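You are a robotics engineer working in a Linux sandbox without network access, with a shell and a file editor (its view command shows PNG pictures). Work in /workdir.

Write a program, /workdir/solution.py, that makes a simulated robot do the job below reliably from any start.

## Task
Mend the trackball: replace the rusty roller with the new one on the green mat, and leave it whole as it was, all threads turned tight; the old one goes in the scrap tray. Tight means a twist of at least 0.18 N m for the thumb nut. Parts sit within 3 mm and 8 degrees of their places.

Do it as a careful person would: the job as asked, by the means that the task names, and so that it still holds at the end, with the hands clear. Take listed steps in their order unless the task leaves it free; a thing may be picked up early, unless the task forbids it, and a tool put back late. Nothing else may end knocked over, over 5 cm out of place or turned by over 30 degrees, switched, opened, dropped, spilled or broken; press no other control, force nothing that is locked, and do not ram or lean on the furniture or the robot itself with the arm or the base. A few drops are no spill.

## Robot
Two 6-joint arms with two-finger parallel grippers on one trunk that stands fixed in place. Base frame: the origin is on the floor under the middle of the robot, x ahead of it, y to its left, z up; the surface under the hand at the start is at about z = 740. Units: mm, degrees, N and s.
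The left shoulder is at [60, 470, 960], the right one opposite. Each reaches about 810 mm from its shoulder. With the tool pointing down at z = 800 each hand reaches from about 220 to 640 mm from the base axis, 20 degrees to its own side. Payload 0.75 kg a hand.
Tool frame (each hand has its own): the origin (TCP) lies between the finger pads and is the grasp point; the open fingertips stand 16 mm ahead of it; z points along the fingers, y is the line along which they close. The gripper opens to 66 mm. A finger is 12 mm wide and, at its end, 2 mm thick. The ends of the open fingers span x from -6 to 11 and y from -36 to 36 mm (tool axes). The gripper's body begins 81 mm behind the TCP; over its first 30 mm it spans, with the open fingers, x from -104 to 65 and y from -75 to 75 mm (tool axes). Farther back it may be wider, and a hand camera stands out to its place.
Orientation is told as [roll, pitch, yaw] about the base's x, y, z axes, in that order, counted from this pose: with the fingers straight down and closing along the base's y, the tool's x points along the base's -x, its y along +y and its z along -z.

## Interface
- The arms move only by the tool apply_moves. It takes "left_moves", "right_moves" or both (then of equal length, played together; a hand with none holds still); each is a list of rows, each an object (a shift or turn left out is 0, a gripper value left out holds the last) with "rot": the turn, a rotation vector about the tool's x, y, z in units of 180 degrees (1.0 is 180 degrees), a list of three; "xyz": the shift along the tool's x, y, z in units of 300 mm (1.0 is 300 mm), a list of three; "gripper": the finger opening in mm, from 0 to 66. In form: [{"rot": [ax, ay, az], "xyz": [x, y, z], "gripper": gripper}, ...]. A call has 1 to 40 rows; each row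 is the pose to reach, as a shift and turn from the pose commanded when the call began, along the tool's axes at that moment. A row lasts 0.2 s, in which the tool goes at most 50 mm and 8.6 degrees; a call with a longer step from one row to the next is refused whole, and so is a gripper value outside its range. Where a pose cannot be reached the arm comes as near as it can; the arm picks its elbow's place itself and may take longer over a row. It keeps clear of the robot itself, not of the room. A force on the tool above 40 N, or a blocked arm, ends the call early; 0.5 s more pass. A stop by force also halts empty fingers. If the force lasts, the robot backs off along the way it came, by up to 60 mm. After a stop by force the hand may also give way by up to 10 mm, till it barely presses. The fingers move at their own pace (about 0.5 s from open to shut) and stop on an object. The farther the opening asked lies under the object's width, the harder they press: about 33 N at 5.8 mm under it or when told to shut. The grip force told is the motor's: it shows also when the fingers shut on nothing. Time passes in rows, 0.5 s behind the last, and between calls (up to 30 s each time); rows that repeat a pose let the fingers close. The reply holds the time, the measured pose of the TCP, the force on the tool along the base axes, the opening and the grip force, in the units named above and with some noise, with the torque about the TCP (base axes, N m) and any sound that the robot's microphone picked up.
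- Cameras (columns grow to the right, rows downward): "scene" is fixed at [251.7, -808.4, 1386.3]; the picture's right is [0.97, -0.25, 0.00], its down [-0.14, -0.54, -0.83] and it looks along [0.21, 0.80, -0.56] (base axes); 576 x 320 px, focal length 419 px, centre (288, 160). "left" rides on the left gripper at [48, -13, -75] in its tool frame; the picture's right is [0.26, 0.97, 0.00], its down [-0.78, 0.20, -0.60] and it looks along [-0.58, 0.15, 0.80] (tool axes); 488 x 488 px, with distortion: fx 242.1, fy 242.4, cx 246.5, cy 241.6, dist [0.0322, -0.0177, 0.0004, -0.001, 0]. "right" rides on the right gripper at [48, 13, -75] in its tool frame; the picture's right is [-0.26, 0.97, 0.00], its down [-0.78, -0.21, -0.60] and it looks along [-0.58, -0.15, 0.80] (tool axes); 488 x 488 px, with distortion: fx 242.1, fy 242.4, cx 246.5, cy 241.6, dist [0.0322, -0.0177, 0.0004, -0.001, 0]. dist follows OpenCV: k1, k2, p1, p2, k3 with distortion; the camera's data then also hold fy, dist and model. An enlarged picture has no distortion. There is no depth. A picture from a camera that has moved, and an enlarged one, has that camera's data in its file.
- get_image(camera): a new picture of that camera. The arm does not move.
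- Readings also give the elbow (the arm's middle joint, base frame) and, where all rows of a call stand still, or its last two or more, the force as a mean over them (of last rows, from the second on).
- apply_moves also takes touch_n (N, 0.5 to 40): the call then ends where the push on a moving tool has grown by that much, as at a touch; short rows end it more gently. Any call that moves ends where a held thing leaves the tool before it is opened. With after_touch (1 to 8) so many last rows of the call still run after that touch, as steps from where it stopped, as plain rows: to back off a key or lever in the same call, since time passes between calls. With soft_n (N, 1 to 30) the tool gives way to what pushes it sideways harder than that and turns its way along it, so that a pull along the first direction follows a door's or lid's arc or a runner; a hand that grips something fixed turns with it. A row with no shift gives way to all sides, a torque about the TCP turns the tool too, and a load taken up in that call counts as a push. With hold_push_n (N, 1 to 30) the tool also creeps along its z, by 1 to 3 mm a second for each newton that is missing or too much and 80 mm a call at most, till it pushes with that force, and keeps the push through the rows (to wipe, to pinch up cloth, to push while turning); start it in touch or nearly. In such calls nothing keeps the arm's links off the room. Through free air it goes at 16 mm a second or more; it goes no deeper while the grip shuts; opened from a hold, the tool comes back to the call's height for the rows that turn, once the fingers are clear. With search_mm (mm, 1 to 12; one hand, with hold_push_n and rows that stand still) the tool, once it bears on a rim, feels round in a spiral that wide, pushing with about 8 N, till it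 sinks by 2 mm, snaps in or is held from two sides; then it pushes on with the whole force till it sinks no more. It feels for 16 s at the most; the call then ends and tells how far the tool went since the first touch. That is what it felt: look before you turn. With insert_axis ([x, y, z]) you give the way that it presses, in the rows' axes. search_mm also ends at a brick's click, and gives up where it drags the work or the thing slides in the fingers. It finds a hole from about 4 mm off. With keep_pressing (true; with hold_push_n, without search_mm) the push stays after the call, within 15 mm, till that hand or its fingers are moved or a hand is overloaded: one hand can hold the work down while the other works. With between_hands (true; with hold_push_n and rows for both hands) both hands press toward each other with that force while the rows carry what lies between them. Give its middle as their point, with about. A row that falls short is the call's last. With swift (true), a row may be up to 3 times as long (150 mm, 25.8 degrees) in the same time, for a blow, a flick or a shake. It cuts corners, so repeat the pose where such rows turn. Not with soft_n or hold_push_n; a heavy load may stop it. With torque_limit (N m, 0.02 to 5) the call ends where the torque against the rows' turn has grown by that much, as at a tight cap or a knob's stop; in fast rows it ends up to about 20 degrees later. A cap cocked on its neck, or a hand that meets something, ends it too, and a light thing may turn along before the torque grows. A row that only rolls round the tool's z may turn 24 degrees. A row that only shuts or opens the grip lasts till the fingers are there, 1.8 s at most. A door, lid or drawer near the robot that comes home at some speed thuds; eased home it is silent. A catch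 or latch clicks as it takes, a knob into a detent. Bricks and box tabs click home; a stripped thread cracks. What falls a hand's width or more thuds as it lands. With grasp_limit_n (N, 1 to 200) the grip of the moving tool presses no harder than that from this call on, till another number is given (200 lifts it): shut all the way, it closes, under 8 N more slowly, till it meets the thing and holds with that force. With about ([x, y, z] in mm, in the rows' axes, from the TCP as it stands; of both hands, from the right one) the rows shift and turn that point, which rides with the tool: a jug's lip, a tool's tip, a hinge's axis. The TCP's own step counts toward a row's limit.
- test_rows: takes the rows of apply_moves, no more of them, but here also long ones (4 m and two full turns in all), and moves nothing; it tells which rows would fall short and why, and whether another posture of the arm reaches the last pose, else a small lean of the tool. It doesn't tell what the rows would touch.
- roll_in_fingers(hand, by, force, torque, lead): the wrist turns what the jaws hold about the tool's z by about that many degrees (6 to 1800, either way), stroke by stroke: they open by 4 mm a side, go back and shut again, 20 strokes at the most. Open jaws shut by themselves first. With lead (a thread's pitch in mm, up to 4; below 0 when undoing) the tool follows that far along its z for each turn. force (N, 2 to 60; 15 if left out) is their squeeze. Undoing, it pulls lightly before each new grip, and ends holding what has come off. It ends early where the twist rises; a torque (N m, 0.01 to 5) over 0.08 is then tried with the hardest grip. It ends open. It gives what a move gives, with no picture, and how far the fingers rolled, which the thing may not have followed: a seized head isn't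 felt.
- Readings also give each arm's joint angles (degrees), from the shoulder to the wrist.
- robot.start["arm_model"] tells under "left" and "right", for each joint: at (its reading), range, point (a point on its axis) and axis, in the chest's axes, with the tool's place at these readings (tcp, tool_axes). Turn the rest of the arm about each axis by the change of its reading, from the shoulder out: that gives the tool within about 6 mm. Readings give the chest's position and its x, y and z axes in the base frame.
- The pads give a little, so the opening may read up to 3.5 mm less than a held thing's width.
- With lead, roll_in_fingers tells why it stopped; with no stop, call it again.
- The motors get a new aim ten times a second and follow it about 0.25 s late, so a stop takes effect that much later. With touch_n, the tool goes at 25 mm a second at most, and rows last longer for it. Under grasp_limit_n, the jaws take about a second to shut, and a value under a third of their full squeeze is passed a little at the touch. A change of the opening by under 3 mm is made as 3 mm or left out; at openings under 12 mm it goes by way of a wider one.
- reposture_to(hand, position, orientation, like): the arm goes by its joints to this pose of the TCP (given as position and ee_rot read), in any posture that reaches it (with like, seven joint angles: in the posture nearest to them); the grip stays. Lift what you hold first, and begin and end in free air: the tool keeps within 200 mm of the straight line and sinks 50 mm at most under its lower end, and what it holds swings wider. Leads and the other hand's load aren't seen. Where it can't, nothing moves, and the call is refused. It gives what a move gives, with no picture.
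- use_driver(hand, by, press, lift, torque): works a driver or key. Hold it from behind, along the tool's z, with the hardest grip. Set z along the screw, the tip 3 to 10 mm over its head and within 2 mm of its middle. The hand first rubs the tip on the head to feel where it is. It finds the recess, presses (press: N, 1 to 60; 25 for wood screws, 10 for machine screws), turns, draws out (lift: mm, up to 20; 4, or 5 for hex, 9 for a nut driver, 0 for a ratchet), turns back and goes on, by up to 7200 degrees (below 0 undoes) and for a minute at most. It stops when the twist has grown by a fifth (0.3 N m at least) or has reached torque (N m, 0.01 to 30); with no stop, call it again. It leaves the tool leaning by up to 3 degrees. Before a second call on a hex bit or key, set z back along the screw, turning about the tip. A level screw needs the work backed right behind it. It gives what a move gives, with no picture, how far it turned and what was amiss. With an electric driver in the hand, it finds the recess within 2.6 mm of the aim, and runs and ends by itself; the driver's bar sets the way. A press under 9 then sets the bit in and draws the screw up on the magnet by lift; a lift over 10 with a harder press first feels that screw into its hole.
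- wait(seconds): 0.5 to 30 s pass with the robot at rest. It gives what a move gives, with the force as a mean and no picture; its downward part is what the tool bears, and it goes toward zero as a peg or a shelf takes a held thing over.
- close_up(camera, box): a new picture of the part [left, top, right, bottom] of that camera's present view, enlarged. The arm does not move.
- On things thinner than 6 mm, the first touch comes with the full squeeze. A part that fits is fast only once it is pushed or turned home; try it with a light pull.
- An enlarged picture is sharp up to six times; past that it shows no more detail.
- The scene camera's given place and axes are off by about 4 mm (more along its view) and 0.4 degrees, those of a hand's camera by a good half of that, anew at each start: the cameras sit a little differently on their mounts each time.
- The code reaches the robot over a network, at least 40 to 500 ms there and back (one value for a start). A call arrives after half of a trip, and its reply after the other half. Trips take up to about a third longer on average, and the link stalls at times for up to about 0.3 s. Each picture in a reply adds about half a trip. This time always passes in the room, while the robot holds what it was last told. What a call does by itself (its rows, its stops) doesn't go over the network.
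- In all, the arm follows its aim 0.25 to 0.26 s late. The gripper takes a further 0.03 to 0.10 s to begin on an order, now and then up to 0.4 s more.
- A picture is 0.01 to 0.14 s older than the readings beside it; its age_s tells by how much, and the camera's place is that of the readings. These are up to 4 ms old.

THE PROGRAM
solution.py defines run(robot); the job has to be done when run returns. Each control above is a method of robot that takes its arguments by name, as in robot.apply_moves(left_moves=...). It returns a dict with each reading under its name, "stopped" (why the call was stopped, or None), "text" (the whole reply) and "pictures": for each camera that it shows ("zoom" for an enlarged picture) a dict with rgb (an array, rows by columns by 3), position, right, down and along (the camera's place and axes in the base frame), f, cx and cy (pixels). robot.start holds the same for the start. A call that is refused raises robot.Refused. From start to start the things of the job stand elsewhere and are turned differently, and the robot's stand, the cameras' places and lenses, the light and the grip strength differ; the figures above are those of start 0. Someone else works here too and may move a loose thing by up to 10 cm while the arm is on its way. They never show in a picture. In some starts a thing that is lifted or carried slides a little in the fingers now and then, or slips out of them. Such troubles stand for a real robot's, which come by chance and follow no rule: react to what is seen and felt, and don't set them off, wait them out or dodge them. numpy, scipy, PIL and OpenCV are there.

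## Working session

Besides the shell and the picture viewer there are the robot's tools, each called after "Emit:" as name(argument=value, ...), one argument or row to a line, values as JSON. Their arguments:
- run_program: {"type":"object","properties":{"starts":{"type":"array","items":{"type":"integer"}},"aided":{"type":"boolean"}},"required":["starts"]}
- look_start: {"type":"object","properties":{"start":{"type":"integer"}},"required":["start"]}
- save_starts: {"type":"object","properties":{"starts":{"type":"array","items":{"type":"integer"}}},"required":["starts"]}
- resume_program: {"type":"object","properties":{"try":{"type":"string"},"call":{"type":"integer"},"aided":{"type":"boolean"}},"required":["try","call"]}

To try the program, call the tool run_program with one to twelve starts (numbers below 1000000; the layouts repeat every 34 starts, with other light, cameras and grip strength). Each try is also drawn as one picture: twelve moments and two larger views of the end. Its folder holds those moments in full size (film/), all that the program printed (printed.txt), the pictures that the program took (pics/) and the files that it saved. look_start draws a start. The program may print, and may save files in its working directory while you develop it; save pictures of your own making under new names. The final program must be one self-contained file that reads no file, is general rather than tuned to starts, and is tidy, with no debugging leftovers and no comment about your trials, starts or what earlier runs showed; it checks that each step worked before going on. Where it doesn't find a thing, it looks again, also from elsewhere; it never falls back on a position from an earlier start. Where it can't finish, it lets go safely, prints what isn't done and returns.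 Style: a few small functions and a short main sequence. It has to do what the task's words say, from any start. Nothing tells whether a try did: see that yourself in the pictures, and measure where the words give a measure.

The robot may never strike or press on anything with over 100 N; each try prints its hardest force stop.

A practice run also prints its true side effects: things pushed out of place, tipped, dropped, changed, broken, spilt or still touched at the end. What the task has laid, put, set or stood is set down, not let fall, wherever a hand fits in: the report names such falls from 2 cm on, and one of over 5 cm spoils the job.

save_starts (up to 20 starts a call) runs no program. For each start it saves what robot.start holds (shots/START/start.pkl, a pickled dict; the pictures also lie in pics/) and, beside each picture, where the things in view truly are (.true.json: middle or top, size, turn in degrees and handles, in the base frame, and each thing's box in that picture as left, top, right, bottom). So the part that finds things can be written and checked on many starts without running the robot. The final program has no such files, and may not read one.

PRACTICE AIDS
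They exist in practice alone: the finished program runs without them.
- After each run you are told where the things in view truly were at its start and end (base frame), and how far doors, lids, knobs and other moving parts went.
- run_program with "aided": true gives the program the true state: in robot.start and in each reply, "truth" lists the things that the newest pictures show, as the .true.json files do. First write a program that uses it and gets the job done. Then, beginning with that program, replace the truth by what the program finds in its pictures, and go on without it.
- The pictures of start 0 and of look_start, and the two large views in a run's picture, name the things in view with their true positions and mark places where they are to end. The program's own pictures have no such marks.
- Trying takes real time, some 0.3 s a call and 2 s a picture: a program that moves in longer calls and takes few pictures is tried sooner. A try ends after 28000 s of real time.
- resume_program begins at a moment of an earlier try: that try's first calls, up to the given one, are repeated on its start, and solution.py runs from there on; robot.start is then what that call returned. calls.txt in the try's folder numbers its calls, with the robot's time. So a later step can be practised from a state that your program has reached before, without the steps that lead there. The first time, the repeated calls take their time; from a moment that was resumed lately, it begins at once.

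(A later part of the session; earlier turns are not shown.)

```bash
cd /workdir; cat src/30_picture* src/40_arm*
```

```text
# ---------------------------------------------------------------- pictures

Fit = namedtuple("Fit", "pose information pull hits")


def outline(solid, eye):
    """Points along a convex solid's outline as seen from an eye above it, and their tangents."""
    shadow = (solid.corners[:, :2] - eye[:2]) / np.maximum(eye[2] - solid.corners[:, 2:], 1)
    ring = solid.corners[cv2.convexHull(shadow.astype(np.float32), returnPoints=False)[:, 0]]
    sides = np.roll(ring, -1, 0) - ring
    starts = np.r_[0, np.cumsum(norm(sides, axis=1))]
    along = np.arange(0, starts[-1], solid.spacing)
    side = np.searchsorted(starts, along, "right") - 1
    tangents = sides[side] / norm(sides[side], axis=1, keepdims=True)
    return ring[side] + tangents * (along - starts[side])[:, None], tangents


class Picture:
    """A camera's picture. told is the camera's pose as read, camera the best estimate of it."""

    def __init__(self, data):
        self.rgb = data["rgb"].astype(np.float32)
        self.focal = np.array([data["f"], data.get("fy", data["f"])])
        self.centre = np.array([data["cx"], data["cy"]]) - 0.5
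        self.dist = np.array(data.get("dist", np.zeros(5)), float)
        axes = Rotation.from_matrix(np.array([data["right"], data["down"], data["along"]]).T)
        self.told = self.camera = pose(data["position"], axes.as_matrix())
        self.clear = np.pad(np.ones(np.subtract(self.rgb.shape[:2], 10), np.uint8), 5)

    def pixels(self, points, camera=None):
        local = apply(inv(self.camera if camera is None else camera), points)
        x, y = (np.clip(local[..., i] / np.maximum(local[..., 2], 1), -1.25, 1.25) for i in (0, 1))
        k1, k2, p1, p2, k3 = self.dist
        r = x * x + y * y
        swell = 1 + r * (k1 + r * (k2 + r * k3))
        bent = [x * swell + 2 * p1 * x * y + p2 * (r + 2 * x * x), y * swell + p1 * (r + 2 * y * y) + 2 * p2 * x * y]
        return np.stack(bent, -1) * self.focal + self.centre

    def blank(self, points):
        """Leave the part of the picture that these points span out of account."""
        hull = cv2.convexHull(self.pixels(points).astype(np.int32))
        cv2.fillConvexPoly(self.clear, hull, 0)
        cv2.polylines(self.clear, [hull], True, 0, 5)

    def shows(self, pixels):
        columns, rows = (np.clip(pixels[..., i].astype(int), 0, self.clear.shape[1 - i] - 1) for i in (0, 1))
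        return self.clear[rows, columns] > 0

    def shown(self, solid, at):
        """How many points of the outline of a solid at a pose are in view."""
        points = outline(solid, (inv(at) @ self.camera)[:3, 3])[0]
        return self.shows(self.pixels(apply(at, points))).sum()

    def colours(self, pixels):
        pixels = pixels.astype(np.float32)
        return cv2.remap(self.rgb, pixels[..., 0], pixels[..., 1], cv2.INTER_LINEAR)

    def edges(self, solid, camera, reach):
        """Outline points with a fitting edge within reach pixels, those edges and their normals."""
        points, tangents = outline(solid, camera[:3, 3])
        pixels = self.pixels(points, camera)
        along = self.pixels(points + 0.1 * tangents, camera) - pixels
        along /= norm(along, axis=1, keepdims=True) + 1e-12
        normals = np.c_[-along[:, 1], along[:, 0]]
        offsets = np.arange(-reach - 3, reach + 3.1, 0.5)
        line = pixels[:, None] + normals[:, None] * offsets[:, None]
        colours = sum(self.colours(line + along[:, None] * k) for k in (-1, 0, 1)) / 3
        rise = norm(gaussian_filter1d((colours / 255) ** 2.2, 1.5, axis=1, order=1), axis=2)
        before, here, after = rise[:, 5:-7], rise[:, 6:-6], rise[:, 7:-5]
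        fitting = solid.inside(colours[:, :-12]) & solid.outside(colours[:, 12:]) & self.shows(line[:, 6:-6])
        fitting &= (here >= before) & (here > after) & (here > 0.002)
        best = np.arange(len(points)), np.argmax(here * fitting, 1)
        fine = 0.25 * (before - after)[best] / np.minimum((before - 2 * here + after)[best], -1e-9)
        found = pixels + normals * (offsets[best[1] + 6] + fine)[:, None]
        keep = fitting[best]
        return points[keep], found[keep], normals[keep]

    def fit(self, solids, camera_at, spread, reaches):
        """Find the step, of prior covariance spread, for which camera_at(step) sees the solids' edges."""
        step, prior = np.zeros(6), inv(spread)
        for reach in reaches:
            parts = [self.edges(solid, camera_at(step), reach) for solid in solids]
            points, found, normals = (np.concatenate(part) for part in zip(*parts))
            scale = reach / 6
            for _ in range(3):
                miss, *moved = (((self.pixels(points, camera_at(step + d)) - found) * normals).sum(1)
                                for d in np.vstack([np.zeros(6), 1e-3 * np.eye(6)]))
                slopes = (np.array(moved) - miss) / 1e-3
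                weighted = slopes / (scale ** 2 + miss ** 2) / 3
                information, pull = weighted @ slopes.T, -weighted @ miss
                change = np.linalg.solve(information + prior, pull - prior @ step)
                step = step + change
        return Fit(step, information, pull - information @ change, np.exp(-miss ** 2).sum())

    def fit_camera(self, solids, guess, spread, reaches):
        fit = self.fit(solids, lambda step: nudge(guess, step), spread, reaches)
        return fit._replace(pose=nudge(guess, fit.pose))

    def fit_thing(self, solids, guess, slack, reaches):
        """The pose of a thing, which may differ from guess by about slack along and about its own axes."""
        fit = self.fit(solids, lambda step: inv(guess @ nudge(np.eye(4), step)) @ self.camera,
                       np.diag(np.square(slack)) + 1e-6 * np.eye(6), reaches)
        return fit._replace(pose=guess @ nudge(np.eye(4), fit.pose))

    def rate(self, marks, places, axes):
        """How well, from 0 to 1, the marks of a thing with these axes show at each place."""
        rating = np.ones(len(places))
        for test, spots in marks:
            live = np.flatnonzero(rating > 0.08)
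            for first in range(0, len(live), 4000):
                some = live[first:first + 4000]
                pixels = self.pixels(places[some, None] + spots @ axes.T)
                results = test(self.colours(pixels))
                shown = self.shows(pixels).reshape(len(some), -1, results.shape[1]).all(1)
                rating[some] *= (results * shown).mean(1) / (0.2 + 0.8 * shown.mean(1))
        return rating * (rating > 0.08)

    def match(self, marks, places, turns):
        """The best rating of the marks among the places and the turned axes, and the pose that has it."""
        ratings = np.array([self.rate(marks, places, axes) for axes in turns])
        turn, place = np.unravel_index(ratings.argmax(), ratings.shape)
        alike = (ratings[turn] >= 0.97 * ratings.max()) & (norm(places - places[place], axis=1) < 15)
        return ratings.max(), pose(places[alike].mean(0), turns[turn])


# ---------------------------------------------------------------- arms

JOINTS = [0, 1, 3, 4, 5, 6]
SHOULDER, ELBOW, WRIST, ROLL = 1, 2, 4, 5
ARM_LENGTH, WRIST_REACH, WRIST_LENGTH = 606, 595, 199.7
TIPS = pose((0, 0, TIP))
CAMERA_PLACE = {"left": (47.55, -12.56), "right": (47.55, 12.56)}


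class Model:
    """An arm's geometry, and its errors as learnt from pictures.

    The errors are, six each: joint offsets, joint sag, joint gains, camera mount and robot base.
    """

    SPREAD = np.r_[[3] * 6, [0.7] * 6, [0.2] * 6, [3] * 3, [0.3] * 3, 20, 20, 5, 0.2, 0.2, 3]
    SCATTER = np.diag(np.square([0.2] * 3 + [0.04] * 3))

    def __init__(self, start, side, base):
        data, chest = start["arm_model"][side], np.array(start["chest position"])
        self.home, self.limits = np.array(data["at"])[JOINTS], np.array(data["range"])[JOINTS]
        self.pivots, axes = np.array(data["point"])[JOINTS] + chest, np.array(data["axis"])[JOINTS]
        self.axes = axes / norm(axes, axis=1, keepdims=True)
        self.tool = pose(data["tcp"] + chest, rot(rotvec(np.transpose(data["tool_axes"]))))
        told = Picture(start["pictures"][side]).told
        self.mount = inv(self.tool) @ told
        self.mount[:2, 3] = CAMERA_PLACE[side]
        self.told_shift = self.tool @ self.mount @ inv(told)
        self.base, self.errors, self.trim = base, np.zeros(30), np.zeros(6)
        self.covariance = np.diag(self.SPREAD ** 2)
        self.sightings = []

    def chain(self, joints):
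        """The TCP, joint axes and pivots of the faultless arm, in the robot's base frame."""
        frame, axes, pivots = np.eye(4), [], []
        for axis, pivot, angle in zip(self.axes, self.pivots, joints - self.home):
            axes.append(frame[:3, :3] @ axis)
            pivots.append(apply(frame, pivot))
            turn = rot(axis * angle)
            frame = frame @ pose(pivot - turn @ pivot, turn)
        return frame @ self.tool, np.array(axes), np.array(pivots)

    def features(self, joints):
        """How much each joint truly turns for a unit of its offset, its sag and its gain."""
        tcp, axes, pivots = self.chain(joints)
        levers = np.cross(axes, tcp[:3, 3] - pivots)[:, 2] / 500
        return np.hstack([np.eye(6), np.diag(levers), np.diag(np.sin(np.radians(joints - self.home)))])

    def true_base(self):
        return nudge(np.eye(4), self.errors[24:]) @ self.base

    def true_mount(self):
        return nudge(self.mount, self.errors[18:24])

    def true_chain(self, joints):
        """The TCP, joint axes and pivots where they truly are, in the mat frame."""
        tcp, axes, pivots = self.chain(joints + self.features(joints) @ self.errors[:18])
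        base = self.true_base()
        return nudge(base @ tcp, self.trim), axes @ base[:3, :3].T, apply(base, pivots)

    def camera(self, joints):
        """The camera's pose and its slopes by the errors; without joints, on a hand that points down."""
        slopes = np.zeros((6, 30))
        tcp, axes, pivots = (pose(axes=DOWN), None, None) if joints is None else self.true_chain(joints)
        camera = tcp @ self.true_mount()
        slopes[:, 18:24] = np.kron(np.eye(2), tcp[:3, :3])
        if joints is not None:
            slopes[:, :18] = twists(axes, pivots, camera[:3, 3]) @ self.features(joints)
            slopes[:, 24:] = free_twists(pose(self.errors[24:27]), camera[:3, 3])
        return camera, slopes

    def sight(self, picture, solids, joints):
        """Fit the camera to solids of known place, within what the model allows."""
        guess, slopes = self.camera(joints)
        spread = slopes @ self.covariance @ slopes.T + 4 * self.SCATTER
        doubt = np.sqrt(np.diag(spread)) @ [1, 1, 1, 3, 3, 3]
        return picture.fit_camera(solids, guess, spread, [r for r in (50, 35, 24, 16, 10) if r < doubt] + [6, 3, 2])

    def learn(self, joints, fit):
        """Refit the errors to all sightings; what is left of the newest one becomes the trim."""
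        soften = inv(np.eye(6) + fit.information @ self.SCATTER)
        self.sightings.append((joints, fit.pose, soften @ fit.information, soften @ fit.pull))
        self.trim = np.zeros(6)
        for _ in range(6):
            system, wanted = np.diag(self.SPREAD ** -2), -self.errors / self.SPREAD ** 2
            for seen_at, seen, information, pull in self.sightings:
                camera, slopes = self.camera(seen_at)
                left_over = information @ gap(seen, camera) + pull
                system += slopes.T @ information @ slopes
                wanted += slopes.T @ left_over
            self.covariance = inv(system)
            change = self.covariance @ wanted
            self.errors = self.errors + change
            if norm(change) < 0.3:
                break
        if joints is not None:
            trim = self.SCATTER @ (left_over - information @ slopes @ change)
            self.trim = free_twists(pose(camera[:3, 3]), self.true_chain(joints)[0][:3, 3]) @ trim


def solve(chain, goal, joints):
    """Joint angles near the given ones at which chain puts the TCP at goal."""
    for _ in range(40):
        tcp, axes, pivots = chain(joints)
        change = np.linalg.lstsq(twists(axes, pivots, tcp[:3, 3]), gap(goal, tcp), rcond=None)[0]
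        largest = np.abs(change).max()
        joints = joints + change * min(1, 15 / (largest + 1e-9))
        if largest < 0.01:
            return joints
    raise Trouble("a place is out of reach")


class Arm:
    """One arm, moved in the mat frame by where its fingertips truly are."""

    def __init__(self, robot, side, base):
        self.robot, self.side, self.sign = robot, side, 1 if side == "left" else -1
        self.model = Model(robot.start, side, base)
        self.read(robot.start)
        self.order = None
        self.rest = downward(apply(base, (330, self.sign * 400, 1000)), 0)

    def read(self, reply):
        self.width = reply[self.side + "_width"]
        axes = Rotation.from_euler("xyz", reply[self.side + "_ee_rot"], degrees=True).as_matrix() @ DOWN
        self.twist = -axes[:, 2] @ reply[self.side + "_moment"]
        rough = np.array(reply[self.side + "_joint angles"])[JOINTS]
        tcp, *frame = self.model.chain(rough)
        weights = np.array([0.5] * 3 + [1] * 3)
        system = np.vstack([twists(*frame, tcp[:3, 3]) * weights[:, None], np.eye(6)])
        miss = gap(pose(reply[self.side + "_position"], axes), tcp) * weights
        self.joints = rough + np.linalg.lstsq(system, np.r_[miss, np.zeros(6)], rcond=None)[0]

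    @property
    def hand(self):
        """The tool frame, moved forward to the fingertips."""
        return self.model.true_chain(self.joints)[0] @ TIPS

    @property
    def shoulder(self):
        return self.model.true_chain(self.joints)[2][SHOULDER]

    def posture(self, hands):
        """For each hand pose, the wrist's distance from the shoulder and about how far it is bent and rolled."""
        x, y, z, place = hands[:, :3].transpose(2, 0, 1)
        out = place - z * (WRIST_LENGTH + TIP) - self.shoulder
        stretch = norm(out, axis=1)
        droop = np.arccos(np.minimum(stretch / ARM_LENGTH, 1)) - np.arcsin(out[:, 2] / stretch)
        forearm = np.c_[out[:, :2] * (np.cos(droop) / norm(out[:, :2], axis=1))[:, None], -np.sin(droop)]
        along_x, along_y, along_z = ((forearm * axis).sum(1) for axis in (x, y, z))
        return stretch, np.degrees(np.arccos(along_z)), heading((-along_x, -along_y))

    def clears_stand(self, hands):
        """Whether the gripper's body stays clear of the robot's stand in each hand pose."""
        return (hands[:, :3, 3] - hands[:, :3, 2] * FINGER_LENGTH - self.shoulder) @ self.model.base[:3, 0] > 198

    def within_reach(self, hand):
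        """That hand pose, leant towards the shoulder as far as it takes to reach it."""
        out = hand[:3, 3] - self.shoulder
        leant = np.array([nudge(hand, np.r_[0, 0, 0, np.cross(out, UP) / norm(out[:2]) * a]) for a in range(50)])
        fits = self.posture(leant)[0] <= WRIST_REACH + 2
        if not fits.any():
            raise Trouble("a place is out of reach")
        return leant[fits.argmax()]

    def look(self, learn=True):
        """Take a picture; with learn, improve the model from the mat's edges in it."""
        picture = Picture(self.robot.get_image(camera=self.side)["pictures"][self.side])
        model = self.model
        self.joints = solve(model.chain, model.told_shift @ picture.told @ inv(model.mount), self.joints)
        picture.camera = model.camera(self.joints)[0]
        for finger in finger_spots(self.width):
            picture.blank(apply(self.hand, finger))
        if learn:
            fit = model.sight(picture, MAT, self.joints)
            if fit.hits > 15:
                model.learn(self.joints, fit)
        picture.camera = model.camera(self.joints)[0]
        return picture

    def slack(self, joints, sense):
        """How far the order must lead the joints to lower (1), hold (0) or raise (-1) the shoulder."""
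        pivots = self.model.chain(joints)[2]
        lever = norm((pivots[WRIST] - pivots[SHOULDER])[:2]) / 510
        return np.eye(6)[SHOULDER] * lever * (1.15 * sense - 1.55)

    def held_order(self):
        """The joint angles that the motors aim at. After a stop, an absolute move makes them known again."""
        if self.order is None:
            self.order = self.joints + self.slack(self.joints, 0)
            tcp = self.model.chain(self.order)[0]
            angles = Rotation.from_matrix(tcp[:3, :3] @ DOWN).as_euler("xyz", degrees=True)
            with suppress(self.robot.Refused):
                self.read(self.robot.reposture_to(hand=self.side, position=tcp[:3, 3].tolist(),
                                                  orientation=angles.tolist(), like=np.insert(self.order, 2, 0).tolist()))
        return self.order

    def play(self, rows, order):
        try:
            reply = self.robot.apply_moves(**{self.side + "_moves": rows})
        except self.robot.Refused as refusal:
            raise Trouble(f"a move was refused: {refusal}") from refusal
        self.read(reply)
        self.order = None if reply["stopped"] else order
        if reply["stopped"]:
            raise Trouble(f"the {self.side} arm was stopped: {reply['stopped']}")

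    def send(self, orders, opening=None):
        """Play joint orders, in as many rows as the steps between them need."""
        path = [self.held_order()]
        for order in orders:
            step = gap(self.model.chain(order)[0], self.model.chain(path[-1])[0])
            path += list(np.linspace(path[-1], order, int(max(norm(step[:3]) / 45, norm(step[3:]) / 8)) + 2)[1:])
        for first in range(0, len(path) - 1, 40):
            origin, *tcps = (self.model.chain(order)[0] for order in path[first:first + 41])
            rows = [{"xyz": (step[:3, 3] / 300).tolist(), "rot": (rotvec(step[:3, :3]) / 180).tolist()}
                    for step in inv(origin) @ tcps]
            if opening is not None:
                rows[0]["gripper"] = float(opening)
            self.play(rows, path[first + len(rows)])

    def roll(self, *steps):
        """Play steps (turn, opening): roll the hand anticlockwise as seen from above, then set the fingers."""
        rows, angle = [], 0.0
        for turn, opening in steps:
            if turn:
                angles = np.linspace(angle, angle + turn, int(abs(turn) / 23) + 2)[1:]
                rows += [{"rot": [0, 0, -a / 180]} for a in [*angles, angles[-1]]]
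            angle += turn
            if opening is not None:
                rows.append({"rot": [0, 0, -angle / 180], "gripper": float(opening)})
        self.play(rows, self.held_order() + np.eye(6)[ROLL] * self.sign * angle)

    def grip(self, opening):
        self.roll((0, opening))

    def move(self, hand, pace=25, opening=None):
        """Take the fingertips straight to a pose, pace mm a row."""
        start, goal = self.hand, self.within_reach(hand)
        swing = Rotation.align_vectors([goal[:3, 2]], [start[:3, 2]])[0].as_rotvec(degrees=True)
        step = np.r_[goal[:3, 3] - start[:3, 3], swing]
        path, orders, sense = [self.joints], [], 0
        for share in np.linspace(0, 1, int(max(norm(step[:3]) / pace, norm(swing) / 4)) + 2)[1:]:
            path.append(solve(self.model.true_chain, nudge(start, step * share) @ inv(TIPS), path[-1]))
        path = np.array(path)
        last = wrap(path[-1, ROLL] - self.sign * heading((inv(nudge(start, step)) @ goal)[:, 0]))
        path[:, ROLL] = np.linspace(self.joints[ROLL], np.clip(last, -168, 168), len(path))
        for joints, ahead in zip(path, path[1:]):
            sense = np.clip(sense + (ahead - joints)[SHOULDER] / 0.1, -1, 1)
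            orders.append(ahead + self.slack(ahead, sense))
        self.send(orders + [orders[-1], ahead + self.slack(ahead, 0.3 * sense)], opening)

    def settle(self, hand, sideways=0.7, upright=1.2, tries=20):
        """Coax the sticking joints, a few mm a call, until the fingertips are at a pose; late tries ask for less."""
        weights, costs = np.array([3, 3, 0.8, 1.2, 1.2, 2]), np.diag([3, 2, 1, 1, 1, 0.5])
        aim = self.joints[SHOULDER]
        for done in range(tries):
            order, miss = self.held_order(), gap(hand, self.hand)
            worst = max(norm(miss[:2]) / sideways, abs(miss[2]) / upright, np.abs(miss[3:]).max() / (0.6 + sideways))
            if worst < max(done / 8, 1):
                return
            miss[2] = np.clip(miss[2], -4, 4)
            slopes = twists(*self.model.true_chain(self.joints)[1:], self.hand[:3, 3])
            change = np.linalg.lstsq(np.vstack([slopes * weights[:, None], costs]),
                                     np.r_[miss * weights, np.zeros(6)], rcond=None)[0]
            lead, unmet = change[SHOULDER], np.clip(aim - self.joints[SHOULDER], -1.5, 1.5)
            if abs(miss[2]) < 0.7 * upright and abs(lead) < upright / 14:
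                lead = 0
            elif lead * unmet > 0:
                lead += 0.8 * unmet
            order = self.joints + np.clip(order - self.joints, -1.2, 1.2) + 0.8 * change
            order[SHOULDER] = aim = self.joints[SHOULDER] + lead
            self.send([order + self.slack(order, np.sign(lead))] * 2 + [order + self.slack(order, 0)])
```

```bash
cd /workdir; cat src/50_find* src/60_bench*
```

```text
# ---------------------------------------------------------------- finding things

def find_mat(pictures):
    """The mat's rough pose in the base frame: the rectangle that holds the most green."""
    cell = 5
    points = grid((450, 50), (350, 650), cell, TABLE_HEIGHT + MAT_THICKNESS)
    votes = np.zeros(points.shape[:2], np.float32)
    for name, data in pictures.items():
        picture = Picture(data)
        colours = picture.colours(picture.pixels(points))
        votes += (green(colours) - 0.7 * pale(colours)) * (1 if name == "scene" else 0.3)
    window, best = grid((0, 0), (330, 330), cell), (0, None)
    for yaw in range(-30, 31, 2):
        inside = (np.abs(window @ rot(UP * yaw))[..., :2] < MAT_HALF).all(-1).astype(np.float32)
        score = cv2.filter2D(votes, -1, inside / inside.sum(), borderType=cv2.BORDER_CONSTANT)
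        if score.max() > best[0]:
            best = score.max(), flat(*points.reshape(-1, 3)[score.argmax()], yaw)
    return best[1] if best[0] > 0.15 else None


def locate(picture, kind, guesses, slack):
    """The exact pose of a thing near one of the guesses, after the margin by which it counts as found."""
    looks = kind.looks
    if looks.solids:
        size = kind.radius * picture.focal[0] / norm(gap(guesses[0], picture.camera)[:3])
        reaches = [reach for reach in (24, 14, 8) if reach < size / 3.2] + [4, 2]
        fits = [picture.fit_thing(looks.solids, guess, slack, reaches[first:])
                for guess in guesses for first in {0, len(reaches) - 2}]
        fit = max(fits, key=lambda fit: fit.hits)
        shown = sum(picture.shown(solid, fit.pose) for solid in looks.solids)
        return (fit.hits - 10) / (shown + 1) - 0.27, fit.pose
    places = apply(guesses[0], grid((0, 0), (4 * looks.cell,) * 2, looks.cell / 4).reshape(-1, 3))
    rating, at = picture.match(looks.marks, places, [guesses[0][:3, :3] @ rot(UP * turn) for turn in range(-12, 13, 2)])
    return rating - looks.least, at


def locate_askew(picture, last):
    """The same for the cover, where it may have come to lean on something near its last pose."""
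    tilts = [np.eye(3)] + [rot(vector) for vector in circle(25, 0, 8)]
    places = np.vstack([grid(last[:, 3], (60, 60), 3, height).reshape(-1, 3) for height in (10, 25, 40, 55)])
    bezel = picture.match(COVER.looks.marks[:2], places, tilts)[1][:3, 3]
    guesses = [pose(bezel, tilt @ rot(UP * (heading(last[:, 0]) + turn))) for tilt in tilts for turn in (-25, 0, 25)]
    return locate(picture, COVER, guesses, (10, 10, 15, 15, 15, 15))


class Thing:
    """A thing and where it was last seen. It has one kind for each way that it can lie; a mere place has none."""

    def __init__(self, name, kinds, at=None):
        self.name, self.kinds, self.kind, self.pose = name, kinds, kinds[0] if kinds else None, at

    def distances(self, points):
        """How far the points are from each of the thing's blocks."""
        local = apply(inv(self.pose), points)
        return np.array([box_distance(local - middle, half) - rounding for middle, half, rounding in self.kind.blocks])

    def top(self):
        return self.pose[2, 3] + max(middle[2] + half[2] + rounding for middle, half, rounding in self.kind.blocks)

    def match(self, picture, places, kind):
        looks, yaw = kind.looks, 0 if self.pose is None else heading(self.pose[:, 0])
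        turns = [rot(UP * (yaw + wrap(turn, looks.period))) for turn in range(0, looks.period, looks.turn)]
        return picture.match(looks.marks, places, turns)

    def measure(self, picture, guesses, slack):
        """Take the exact pose from a picture, if it shows the thing near one of the guesses."""
        margin, at = locate(picture, self.kind, guesses, slack)
        if margin > 0:
            self.pose = at
        return margin > 0

    def grasps(self):
        """The poses that a hand may have on the thing, in the thing's frame."""
        grip, tips = self.kind.grip, finger_spots(self.kind.grip.opening)[:, :6]
        pitches, sways, hands = range(-grip.pitch, grip.pitch + 1, 3), range(-grip.sway, grip.sway + 1, 4), []
        for pitch, sway, low in product(pitches, sways, grip.lows):
            axes = rot((sway, 0, 0)) @ rot((0, pitch, 0)) @ DOWN
            depth = (low - grip.height - (tips @ axes[2]).min()) / axes[2, 2]
            if depth > 1:
                hands.append(pose(UP * grip.height + axes[:, 2] * depth, axes))
        return (turned(np.eye(4), grip.turn)[:, None] @ np.array(hands)).reshape(-1, 4, 4)


# ---------------------------------------------------------------- the bench

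# Hand places (x, y, z, yaw) from which the left arm surveys the bench; the right arm's are their mirror images.
VIEWS = [(-60, 110, 200, -15), (-20, 200, 110, 50), (-40, 180, 90, 110), (0, 60, 130, -90),
         (-60, 40, 110, -140), (-130, 40, 130, -15), (90, 0, 130, -15), (-130, 200, 130, -15)]
BENCH_HALF = (205, 330)
SAFE_HEIGHT = 90


class Bench:
    """The two arms, the things round them, and how to get about and find them."""

    def __init__(self, robot):
        mat = find_mat(robot.start["pictures"])
        if mat is None:
            raise Trouble("the green mat is not in view")
        self.arms = [Arm(robot, side, inv(mat)) for side in ("left", "right")]
        for arm in self.arms:
            arm.model.learn(None, arm.model.sight(Picture(robot.start["pictures"][arm.side]), FINGERS, None))
            arm.look()
        self.arm, self.things, self.held, self.grasp = self.arms[0], [], None, None
        self.cells = grid((0, 0), np.add(MAT_HALF, 4), 4)
        self.vacant = np.zeros(self.cells.shape[:2], bool)

    def add(self, name, kind, at=None):
        self.things.append(Thing(name, [kind], at))
        return self.things[-1]

    def others(self, thing):
        return [other for other in self.things if other not in (thing, self.held) and other.pose is not None]

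    def park(self, arm):
        self.arm = arm
        if apart(arm.hand, arm.rest) > 50:
            self.travel(arm.rest)

    def use(self, arm):
        """Make an arm the working one, with the other out of its way."""
        self.park(self.arms[arm is self.arms[0]])
        self.arm = arm

    def travel_height(self, start, goal):
        """How high the fingertips must be on a way; a load is carried no higher than it has to be."""
        if not self.held:
            return SAFE_HEIGHT
        way = np.linspace(start[:3, 3], goal[:3, 3], 40) * (1, 1, 0)
        tops = [other.top() for other in self.others(None)
                if other.distances(way + UP * other.pose[2, 3]).min() < self.held.kind.radius + 25]
        return max(tops + [22]) + 12 + self.grasp[2, 3]

    def travel(self, hand, opening=None):
        start = self.arm.hand
        if apart(start, hand) > 6 or norm(gap(hand, start)[3:]) > 6:
            for end in (start, hand):
                rise = self.travel_height(start, hand) - end[2, 3]
                if rise > 3:
                    self.arm.move(lifted(end, rise))
        self.arm.move(hand, opening=opening)

    def survey(self):
        """Look the bench over with both arms, which calibrates them and shows where the mat is bare."""
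        pictures = []
        for arm in self.arms:
            self.use(arm)
            for x, y, z, yaw in VIEWS:
                y = max(y, arm.sign * arm.shoulder[1] - np.sqrt(610 ** 2 - (x - arm.shoulder[0]) ** 2))
                self.travel(downward((x, arm.sign * y, z), arm.sign * yaw), 66)
                pictures.append(arm.look())
                pixels = pictures[-1].pixels(self.cells)
                self.vacant |= green(pictures[-1].colours(pixels)) & pictures[-1].shows(pixels)
        return pictures

    def resting(self, thing, places):
        """The places, raised or lowered onto whatever would bear the thing there."""
        places = places.reshape(-1, 3).copy()
        places[:, 2] = np.where(box_distance(places, MAT_HALF) < 0, 0, -MAT_THICKNESS)
        for other in self.others(thing):
            if other.kind.deck and other.kind.radius > thing.kind.radius:
                over = box_distance(apply(inv(other.pose), places), other.kind.deck[0]) < 0
                places[over, 2] = np.maximum(places[over, 2], other.pose[2, 3] + other.kind.deck[1])
        return places

    def lay(self, thing):
        """Take a thing to lie level on whatever is under it."""
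        thing.pose = flat(*self.resting(thing, thing.pose[:3, 3])[0], heading(thing.pose[:, 0]))

    def match(self, picture, thing, places, kind):
        """Match a thing at those of the places that no twin of it takes up."""
        for other in self.others(thing):
            if other.kinds[0] is thing.kinds[0]:
                places = places[norm(places[:, :2] - other.pose[:2, 3], axis=1) > 14]
        return thing.match(picture, places, kind) if len(places) else (0, None)

    def see(self, picture, thing, height_slack=0.4):
        """Update from a picture how a thing lies; tell whether it is still about where it was."""
        finds = []
        for kind in thing.kinds:
            places = grid(thing.pose[:, 3], (24, 24), kind.looks.cell, thing.pose[2, 3]).reshape(-1, 3)
            rating, guess = self.match(picture, thing, places, kind)
            guesses = [guess] * int(rating > kind.looks.least) + [thing.pose]
            if kind is NUT_ON_EDGE:
                guesses += [guess @ flat(0, 0, 0, 180) for guess in guesses]
            finds.append((*locate(picture, kind, guesses, (5, 5, height_slack, 0.1, 0.1, 4)), kind))
        margin, at, kind = max(finds, key=lambda find: find[0])
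        if kind is COVER and margin < 0.3:
            askew = locate_askew(picture, thing.pose)
            if askew[0] > 0.4:
                margin, at = askew
        if margin > 0:
            thing.pose, thing.kind = at, kind
        return margin > 0

    def view(self, at, turn=0, height=100):
        """A picture of a place from above, by the arm that gets there more easily."""
        self.use(min(self.arms, key=lambda arm: max(apart(at, pose(arm.shoulder)), 620) + (arm is not self.arm)))
        yaw = heading(at[:3, 3] - self.arm.shoulder) + turn
        self.travel(downward((min(at[0, 3], 130), at[1, 3], at[2, 3] / 2 + height), yaw), 66)
        return self.arm.look()

    def inspect(self, thing):
        return any(self.see(self.view(thing.pose, turn), thing) for turn in (0, 70))

    def pinpoint(self, thing, base=None):
        """Look at a thing and its base from two sides; correct its height if the lines of sight cross far from it."""
        places, rays = [], []
        for turn in (70, -70):
            picture = self.view(thing.pose, turn, 75)
            if base and base.kind:
                self.see(picture, base)
            if self.see(picture, thing):
                places.append(thing.pose[:3, 3])
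                rays.append((picture.camera[:3, 3] - places[-1]) / (picture.camera[2, 3] - places[-1][2]))
        if len(places) == 2:
            rise = (places[1] - places[0]) @ (rays[0] - rays[1]) / norm(rays[0] - rays[1]) ** 2
            rise = max(rise, self.resting(thing, places[1])[0, 2] - places[1][2])
            if abs(rise) > 3 and norm(rise * (rays[0] - rays[1])) > 2:
                thing.pose = pose(rays[1] * rise) @ thing.pose
        return bool(places)

    def search(self, thing, pictures):
        """Look closely at the likeliest places that the pictures show for a thing, until it is found."""
        places = self.resting(thing, grid((0, 0), BENCH_HALF, thing.kind.looks.cell))
        if thing.kind is COVER:
            places = np.vstack([places, places * (1, 1, 0) + UP * RIM])
        finds, tried = [], []
        for picture, kind in product(pictures, thing.kinds):
            rays = places - picture.camera[:3, 3]
            near = places[norm(rays[:, :2], axis=1) < -1.3 * rays[:, 2]]
            rating, guess = self.match(picture, thing, near[picture.shows(picture.pixels(near))], kind)
            finds.append((rating - kind.looks.least, guess))
        for margin, guess in sorted(finds, key=lambda find: -find[0]):
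            if margin > 0 and all(apart(guess, other) > 10 for other in tried):
                tried.append(guess)
                known, thing.pose = thing.pose, guess
                if self.inspect(thing) and (not thing.kind.grip or self.pinpoint(thing)):
                    return True
                thing.pose = known
        return False

    def find(self, thing, pictures=()):
        """Find a thing: where it was, else in the given pictures, else by looking all over the bench."""
        if (thing.pose is not None and self.inspect(thing)) or self.search(thing, pictures):
            return
        last = np.eye(4) if thing.pose is None else thing.pose
        spots = [flat(*spot) for spot in grid((0, 0), (130, 240), 120).reshape(-1, 3)]
        for turn, spot in product((0, 80), [last] + sorted(spots, key=lambda spot: apart(spot, last))):
            if self.search(thing, [self.view(spot, turn)]):
                return
        raise Lost(f"the {thing.name} is nowhere to be seen")

    def bare_spot(self, thing):
        """A spot on the mat with room for a thing, in easy reach; with an empty hand, a look makes sure of it."""
        for _ in range(6):
            room = 4 * cv2.distanceTransform(self.vacant.astype(np.uint8), cv2.DIST_L2, 5)
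            for other in self.others(thing):
                beside = other.distances(self.cells + UP * other.pose[2, 3]).min(0)
                room = np.minimum(room, beside - 0.4 * other.top())
            stretch = np.array([norm((self.cells - arm.shoulder)[..., :2], axis=-1) for arm in self.arms])
            stretch = stretch[0] if thing.kind is COVER else stretch.max(0)
            merit = (np.minimum(room - thing.kind.radius, 25) - 0.1 * np.maximum(stretch - 580, 0)
                     - 0.03 * norm(self.cells - thing.pose[:3, 3], axis=-1))
            spot = pose(self.cells.reshape(-1, 3)[merit.argmax()])
            if self.held:
                return spot
            picture = self.view(spot)
            for solid in thing.kind.looks.solids:
                picture.blank(apply(thing.pose, solid.corners))
            pixels = picture.pixels(self.cells)
            taken = picture.shows(pixels) & ~green(picture.colours(pixels))
            taken &= norm(self.cells - spot[:3, 3], axis=-1) < max(thing.kind.radius, 28)
            if taken.sum() < 5:
                return spot
            self.vacant &= ~taken
        raise Trouble(f"there is no room for the {thing.name}")

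    def effort(self, arm, hands, thing):
        """How awkward each of these hand poses on a thing is: by lean, roll, stretch and nearness to other things."""
        stretch, bend, roll = arm.posture(lifted(hands, 25))
        cost = (lean(hands) / 7) ** 2 + (roll / 80) ** 2 + (np.maximum(stretch - 555, 0) / 20) ** 2
        able = (stretch < WRIST_REACH) & (bend > 18) & (bend < 118) & (np.abs(roll) < 155) & arm.clears_stand(hands)
        cost[~able] = np.inf
        spots = np.vstack([*finger_spots(thing.kind.grip.opening), PALM])
        spots = spots @ hands[able, :3, :3].transpose(0, 2, 1) + hands[able, None, :3, 3]
        gaps = [LEAFLET_FOOT + LEAFLET_SLOPE * spots[..., 2] - spots[..., 0] - 5,
                np.maximum(box_distance(spots, MAT_HALF), spots[..., 2]) + 3]
        for other in self.others(thing):
            if apart(other.pose, hands[0]) < other.kind.radius + 90:
                gaps += list(other.distances(spots))
        cost[able] += 0.5 * (np.maximum(7 - np.min(gaps, 2), 0) ** 2).sum(0)
        return cost
```

```bash
cd /workdir; cat src/70_handle* src/80_nuts* src/90_main*
```

```text
# ---------------------------------------------------------------- picking up and setting down

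# Where a thing belongs: at one of the poses, in the frame of base. It must be lined up before it comes
# within entry mm of its final height, and counts as there within tolerance mm.
Seat = namedtuple("Seat", "base poses entry tolerance")
Plan = namedtuple("Plan", "cost arm grasp seat")


def parking(bench, thing, lie=np.eye(4)):
    return Seat(Thing("bare spot", [], bench.bare_spot(thing)), turned(np.eye(4), 15) @ lie, 0, 24)


def plan(bench, thing, seat):
    """The easiest arm, grasp and final pose for taking a thing to a seat, and what a new grip midway would save."""
    grasps = bench.grasp[None] if bench.held else thing.grasps()
    shallow = 0.7 * (grasps[:, 2, 3] - grasps[:, 2, 3].min())
    plans, parts = [], []
    for arm in [bench.arm] if bench.held else bench.arms:
        taking = shallow if bench.held else shallow + bench.effort(arm, thing.pose @ grasps, thing)
        leaving = np.array([bench.effort(arm, seat.base.pose @ at @ grasps, thing) for at in seat.poses])
        at, grasp = np.unravel_index((taking + leaving).argmin(), leaving.shape)
        plans.append(Plan(taking[grasp] + leaving[at, grasp], arm, grasps[grasp], seat.poses[at]))
        parts.append((taking.min(), leaving.min()))
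    best = min(plans, key=lambda plan: plan.cost + (plan.arm is not bench.arm))
    if np.isinf(np.min(parts, 0)).any():
        raise Trouble(f"the {thing.name} or its place is out of reach")
    return best, best.cost - np.min(parts, 0).sum()


def surround(bench, thing, grasp):
    """Put the open fingers round a thing, after a last look at it from just above."""
    arm, kind, expected = bench.arm, thing.kind, thing.pose
    bench.travel(lifted(expected @ grasp, 22 + thing.top() - (expected @ grasp)[2, 3]), kind.grip.opening)
    if not bench.see(arm.look(), thing) or apart(thing.pose, expected) > 8 or thing.kind is not kind:
        raise Trouble(f"the {thing.name} is not as it was")
    hand = thing.pose @ grasp
    above = lifted(hand, thing.top() - hand[2, 3] + 4)
    arm.move(above)
    arm.settle(above, 1.5, 4)
    arm.settle(hand)
    if norm(gap(hand, arm.hand)[:3]) > 4:
        raise Trouble(f"the fingers do not get round the {thing.name}")


def take(bench, thing):
    """Shut the fingers on a thing, which centres it between them, and lift it straight out of its place."""
    arm, grip, axes = bench.arm, thing.kind.grip, bench.arm.hand[:3, :3]
    arm.grip(0)
    if abs(arm.width - grip.width) > 3.5:
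        raise Trouble(f"the fingers did not close on the {thing.name}")
    start = arm.hand
    grasp = inv(thing.pose) @ pose(start[:3, 3], axes)
    bench.held, bench.grasp = thing, grasp @ pose(apply(inv(grasp), UP * grip.height) * (0, 1, 0))
    for least in (9, 13):
        arm.settle(lifted(start, 19), 2, 4, 8)
        if arm.hand[2, 3] - start[2, 3] < least:
            arm.settle(start, 2, 2)
            let_go(bench)
            raise Trouble(f"the {thing.name} does not come free")


def check_hold(bench, picture):
    """Measure how the held thing sits in the fingers. A roller mirrors them, so only its collars show."""
    thing, hand = bench.held, bench.arm.hand
    thing.pose = hand @ inv(bench.grasp)
    if thing.kind.looks.solids:
        found = thing.measure(picture, [thing.pose], (3, 3, 0.7, 1, 1, 3))
    else:
        places = apply(thing.pose, grid((0, 0), (6, 0), 0.1)[:, 0])
        rating, at = picture.match(COLLARS, places, [thing.pose[:3, :3]])
        found = rating > 0.3
        if found:
            thing.pose = at
    bench.grasp = inv(thing.pose) @ hand
    return found


def set_down(bench, seat, at):
    """Carry the held thing to a seat, line it up by two looks on the way down, and lower it into place."""
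    arm, thing, base = bench.arm, bench.held, seat.base
    hand = base.pose @ at @ bench.grasp
    for height in (bench.travel_height(hand, hand) - hand[2, 3], seat.entry + 10):
        bench.travel(lifted(hand, height))
        if base.kind:
            picture = arm.look(learn=False)
            check_hold(bench, picture)
            if thing.kind is not COVER and not bench.see(picture, base):
                raise Trouble(f"the {base.name} is not where it was")
            hand = base.pose @ at @ bench.grasp
    if seat.entry:
        arm.settle(lifted(hand, seat.entry + 3), 0.4, 1.5)
    arm.settle(hand, min(0.4 * seat.tolerance, 2))
    if arm.hand[2, 3] - hand[2, 3] > max(2.5, 0.3 * seat.tolerance):
        raise Trouble(f"the {thing.name} does not go down into its place")


def let_go(bench):
    """Open the fingers and draw them straight up."""
    arm, thing = bench.arm, bench.held
    thing.pose, bench.held = arm.hand @ inv(bench.grasp), None
    arm.grip(thing.kind.grip.opening)
    withdraw(arm)


def withdraw(arm):
    arm.settle(lifted(arm.hand, 16), 2, 4)
    arm.move(lifted(arm.hand, 25))


def carry(bench, thing, seat, regrip=False):
    """One attempt at moving a thing to a seat; with regrip, by way of the mat if another arm or grip is better."""
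    best, saving = plan(bench, thing, seat)
    if regrip and saving > 16:
        carry(bench, thing, parking(bench, thing))
        best, saving = plan(bench, thing, seat)
    if np.isinf(best.cost):
        raise Trouble(f"no arm can take the {thing.name} to its place")
    bench.use(best.arm)
    surround(bench, thing, best.grasp)
    take(bench, thing)
    if thing.pose[2, 2] < np.cos(np.radians(4)):
        best.arm.move(flat(*thing.pose[:2, 3], RIM + 30, heading(thing.pose[:, 0])) @ bench.grasp, pace=8)
    set_down(bench, seat, best.seat)
    let_go(bench)
    thing.pose = seat.base.pose @ best.seat


def seated(bench, thing, seat):
    """Look whether a thing is in its seat."""
    if apart(thing.pose, seat.base.pose @ seat.poses[0]) > seat.tolerance + 10 or not bench.pinpoint(thing, seat.base):
        return False
    miss = gap(thing.pose, seat.base.pose @ seat.poses[0])
    return norm(miss[:2]) < seat.tolerance and abs(miss[2]) < max(seat.tolerance, 3)


def bring(bench, thing, seat):
    if seat.base.kind:
        bench.find(seat.base)
    bench.find(thing)
    if not seated(bench, thing, seat):
        carry(bench, thing, seat, regrip=True)
        if not seated(bench, thing, seat):
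            raise Trouble(f"the {thing.name} is not in its place")


def put_aside(bench, thing):
    bench.find(thing)
    if thing.pose[2, 3] > 3:
        carry(bench, thing, parking(bench, thing))
        if not bench.inspect(thing):
            raise Trouble(f"the {thing.name} is not where it was laid")


def free_hand(bench):
    """After trouble, lay down whatever is still held and draw the hand back."""
    arm, thing = bench.arm, bench.held
    if thing and abs(arm.width - thing.kind.grip.width) < 5:
        arm.settle(lifted(arm.hand, 12), 2, 4)
        seat = parking(bench, thing)
        with suppress(Trouble):
            set_down(bench, seat, plan(bench, thing, seat)[0].seat)
    if thing:
        let_go(bench)
        bench.lay(thing)
    elif arm.hand[2, 3] < SAFE_HEIGHT:
        arm.grip(min(arm.width + 12, 66))
        withdraw(arm)


def persist(bench, step, *arguments):
    """Do a step; where it goes wrong, free the hand and do it again."""
    for tries_left in range(6, -1, -1):
        try:
            return step(bench, *arguments)
        except Trouble as trouble:
            with suppress(Trouble):
                free_hand(bench)
            if not tries_left or isinstance(trouble, Lost):
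                raise


# ---------------------------------------------------------------- thumb nuts

TIGHT, WRIST_FRICTION = 0.18, 0.12


def on_stud(bench, nut, cover, stud):
    """Look whether a nut is on its stud, and measure how high. Anywhere else it may lie any way up."""
    bench.find(cover)
    nut.kinds, nut.kind = [NUT], NUT
    guesses = np.array([flat(*stud, PLATE + height) for height in (0, THREAD / 2, THREAD)])
    for turn in (0, 60, -60):
        picture = bench.view(cover.pose @ guesses[0], turn, 70)
        if bench.see(picture, cover) and nut.measure(picture, cover.pose @ guesses, (0.3, 0.3, 5, 0.1, 0.1, 0)):
            return True
    nut.kinds = [NUT, NUT_OVERTURNED, NUT_ON_EDGE]
    return False


def turns_undone(nut, cover):
    """The thread's pitch is 1 mm, so this is the nut's height over the cover."""
    return nut.pose[2, 3] - cover.pose[2, 3] - PLATE


def reach_nut(bench, nut, cover):
    """Put the fingers round a nut; give the hand's pose for turning it, with the fingertips just over the cover."""
    best = plan(bench, nut, Seat(nut, [np.eye(4)], 0, 0))[0]
    bench.use(best.arm)
    surround(bench, nut, best.grasp)
    hand = nut.pose @ best.grasp @ pose(UP * (turns_undone(nut, cover) + 0.5))
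    best.arm.settle(hand, 0.9, 1.5)
    return hand


def follow_nut(bench, nut, hand):
    """Centre the open fingers on the nut again, in case the trackball has shifted; give the hand's new pose."""
    before = nut.pose
    bench.see(bench.arm.look(learn=False), nut, height_slack=1.5)
    hand = pose(gap(nut.pose, before)[:3] * (1, 1, 0)) @ hand
    bench.arm.settle(hand, 0.9, 1.5)
    return hand


def spin(bench, nut, hand, turns):
    """Turn a nut with a light grip, anticlockwise if turns is positive; give the hand's new pose."""
    scope = min(np.clip(120 - 4 * lean(hand), 60, 110), 165 - abs(bench.arm.joints[ROLL]))
    count = int(abs(turns) * 180 / scope) + 1
    half = turns * 180 / count
    for _ in range(count):
        bench.arm.roll((-half, 21), (2 * half, 36), (-half, None))
        hand = follow_nut(bench, nut, hand)
    return hand


def wind(arm):
    """One clockwise stroke with the hardest grip, which ends at a firm twist; give the highest twist."""
    arm.roll((40, 0))
    angle = twist = 0
    while angle < 80 and twist < TIGHT + WRIST_FRICTION + 0.08:
        step = 16 if twist < 0.15 else 5
        arm.roll((-step, None))
        angle, twist = angle + max(step, 8), max(twist, arm.twist)
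    arm.grip(36)
    return twist - WRIST_FRICTION


def take_off(bench, nut, cover, stud):
    """Unscrew a nut and lay it on the mat."""
    if on_stud(bench, nut, cover, stud):
        hand = reach_nut(bench, nut, cover)
        bench.arm.roll((-20, 0), (50, 36), (-30, None))
        spin(bench, nut, hand, max(THREAD - turns_undone(nut, cover), 0) + 2)
        withdraw(bench.arm)
        if on_stud(bench, nut, cover, stud) and turns_undone(nut, cover) < THREAD - 1.5:
            raise Trouble("a thumb nut does not come loose")
    put_aside(bench, nut)


def stand_upright(bench, nut):
    """Find a nut and, while it lies upside down or on its edge, tip it over."""
    for _ in range(5):
        bench.find(nut)
        if nut.kind is NUT:
            return
        carry(bench, nut, parking(bench, nut, nut.kind.tipped))
        bench.lay(nut)
    raise Trouble("a thumb nut does not stand upright")


def screw_on(bench, nut, cover, stud):
    """Set a nut on its stud, run it down and turn it until two strokes have met a tight twist."""
    if not on_stud(bench, nut, cover, stud):
        stand_upright(bench, nut)
        carry(bench, nut, Seat(cover, turned(flat(*stud, PLATE + THREAD), 10), 5, 2), regrip=True)
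        if not on_stud(bench, nut, cover, stud):
            raise Trouble("a thumb nut is not on its stud")
    hand, twists = reach_nut(bench, nut, cover), []
    if turns_undone(nut, cover) > 2:
        hand = spin(bench, nut, hand, 1 - min(turns_undone(nut, cover), THREAD + 0.5))
    for _ in range(20):
        twists += [twist for twist in [wind(bench.arm)] if twist > TIGHT]
        hand = follow_nut(bench, nut, hand)
        if len(twists) == 2:
            break
    withdraw(bench.arm)
    if len(twists) < 2 or not on_stud(bench, nut, cover, stud) or turns_undone(nut, cover) > 2.5:
        raise Trouble("a thumb nut is not tight on the cover")
    print(f"A thumb nut is tight at {max(twists):.2f} N m.")


# ---------------------------------------------------------------- the job

def find_trackball(bench, pictures):
    """The cover, turned so that the nuts are on its studs, and with it the case, the ball and the nuts."""
    cover = bench.add("cover", COVER)
    persist(bench, Bench.find, cover, pictures)

    def nuts_seen(at):
        places = apply(at, [(*stud, PLATE) for stud in STUDS])
        return sum(picture.rate(NUT.looks.marks, places, np.eye(3)).sum() for picture in pictures)

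    cover.pose = max(turned(cover.pose, 90)[:2], key=nuts_seen)
    case = bench.add("case", CASE, lifted(cover.pose, -RIM))
    ball = bench.add("ball", BALL, lifted(case.pose, 13.8))
    return case, cover, ball, [bench.add("thumb nut", NUT, cover.pose @ flat(*stud, PLATE)) for stud in STUDS]


def find_rusty_slot(bench, case):
    """The pose of the rusty roller in the open case's frame."""
    slots = turned(np.eye(4), 60) @ SLOT
    for turn in (0, 70, -70):
        picture = bench.view(case.pose, turn)
        bench.see(picture, case)
        ratings = [picture.rate(RUSTY_ROLLER.looks.marks[:3], at[None, :3, 3], at[:3, :3])[0] for at in case.pose @ slots]
        if max(ratings) > 0.4:
            return slots[np.argmax(ratings)]
    raise Trouble("no roller looks rusty")


def swap_roller(bench, case, new, tray):
    slot = persist(bench, find_rusty_slot, case)
    rusty = bench.add("rusty roller", RUSTY_ROLLER, case.pose @ slot)
    for turn in (120, 240):
        bench.add("sound roller", STEEL_ROLLER, case.pose @ flat(0, 0, 0, turn) @ slot)
    persist(bench, bring, rusty, Seat(tray, turned(flat(0, 0, 5), 30), 0, 30))
    persist(bench, bring, new, Seat(case, turned(slot, 180), 8, 2.5))


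def mend(bench):
    pictures = persist(bench, Bench.survey)
    case, cover, ball, nuts = find_trackball(bench, pictures)
    ring, tray, new = bench.add("ball ring", RING), bench.add("scrap tray", TRAY), bench.add("new roller", STEEL_ROLLER)
    for thing in (tray, new, ring):
        persist(bench, Bench.find, thing, pictures)
    persist(bench, Bench.search, bench.add("cradle", CRADLE), pictures)
    for nut, stud in zip(nuts, STUDS):
        persist(bench, take_off, nut, cover, stud)
    persist(bench, put_aside, cover)
    persist(bench, Bench.find, ring)
    persist(bench, bring, ball, Seat(Thing("ball ring", [], ring.pose), turned(flat(0, 0, 4.3), 15), 0, 4))
    swap_roller(bench, case, new, tray)
    persist(bench, bring, ball, Seat(case, turned(flat(0, 0, 13.8), 15), 0, 3))
    persist(bench, bring, cover, Seat(case, [flat(0, 0, RIM)], 14.5, 2))
    for nut, stud in zip(nuts, STUDS):
        persist(bench, screw_on, nut, cover, stud)


def run(robot):
    try:
        bench = Bench(robot)
        try:
            mend(bench)
        finally:
            persist(bench, Bench.park, bench.arm)
    except Trouble as trouble:
        print(f"The trackball is not mended: {trouble}.")
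```

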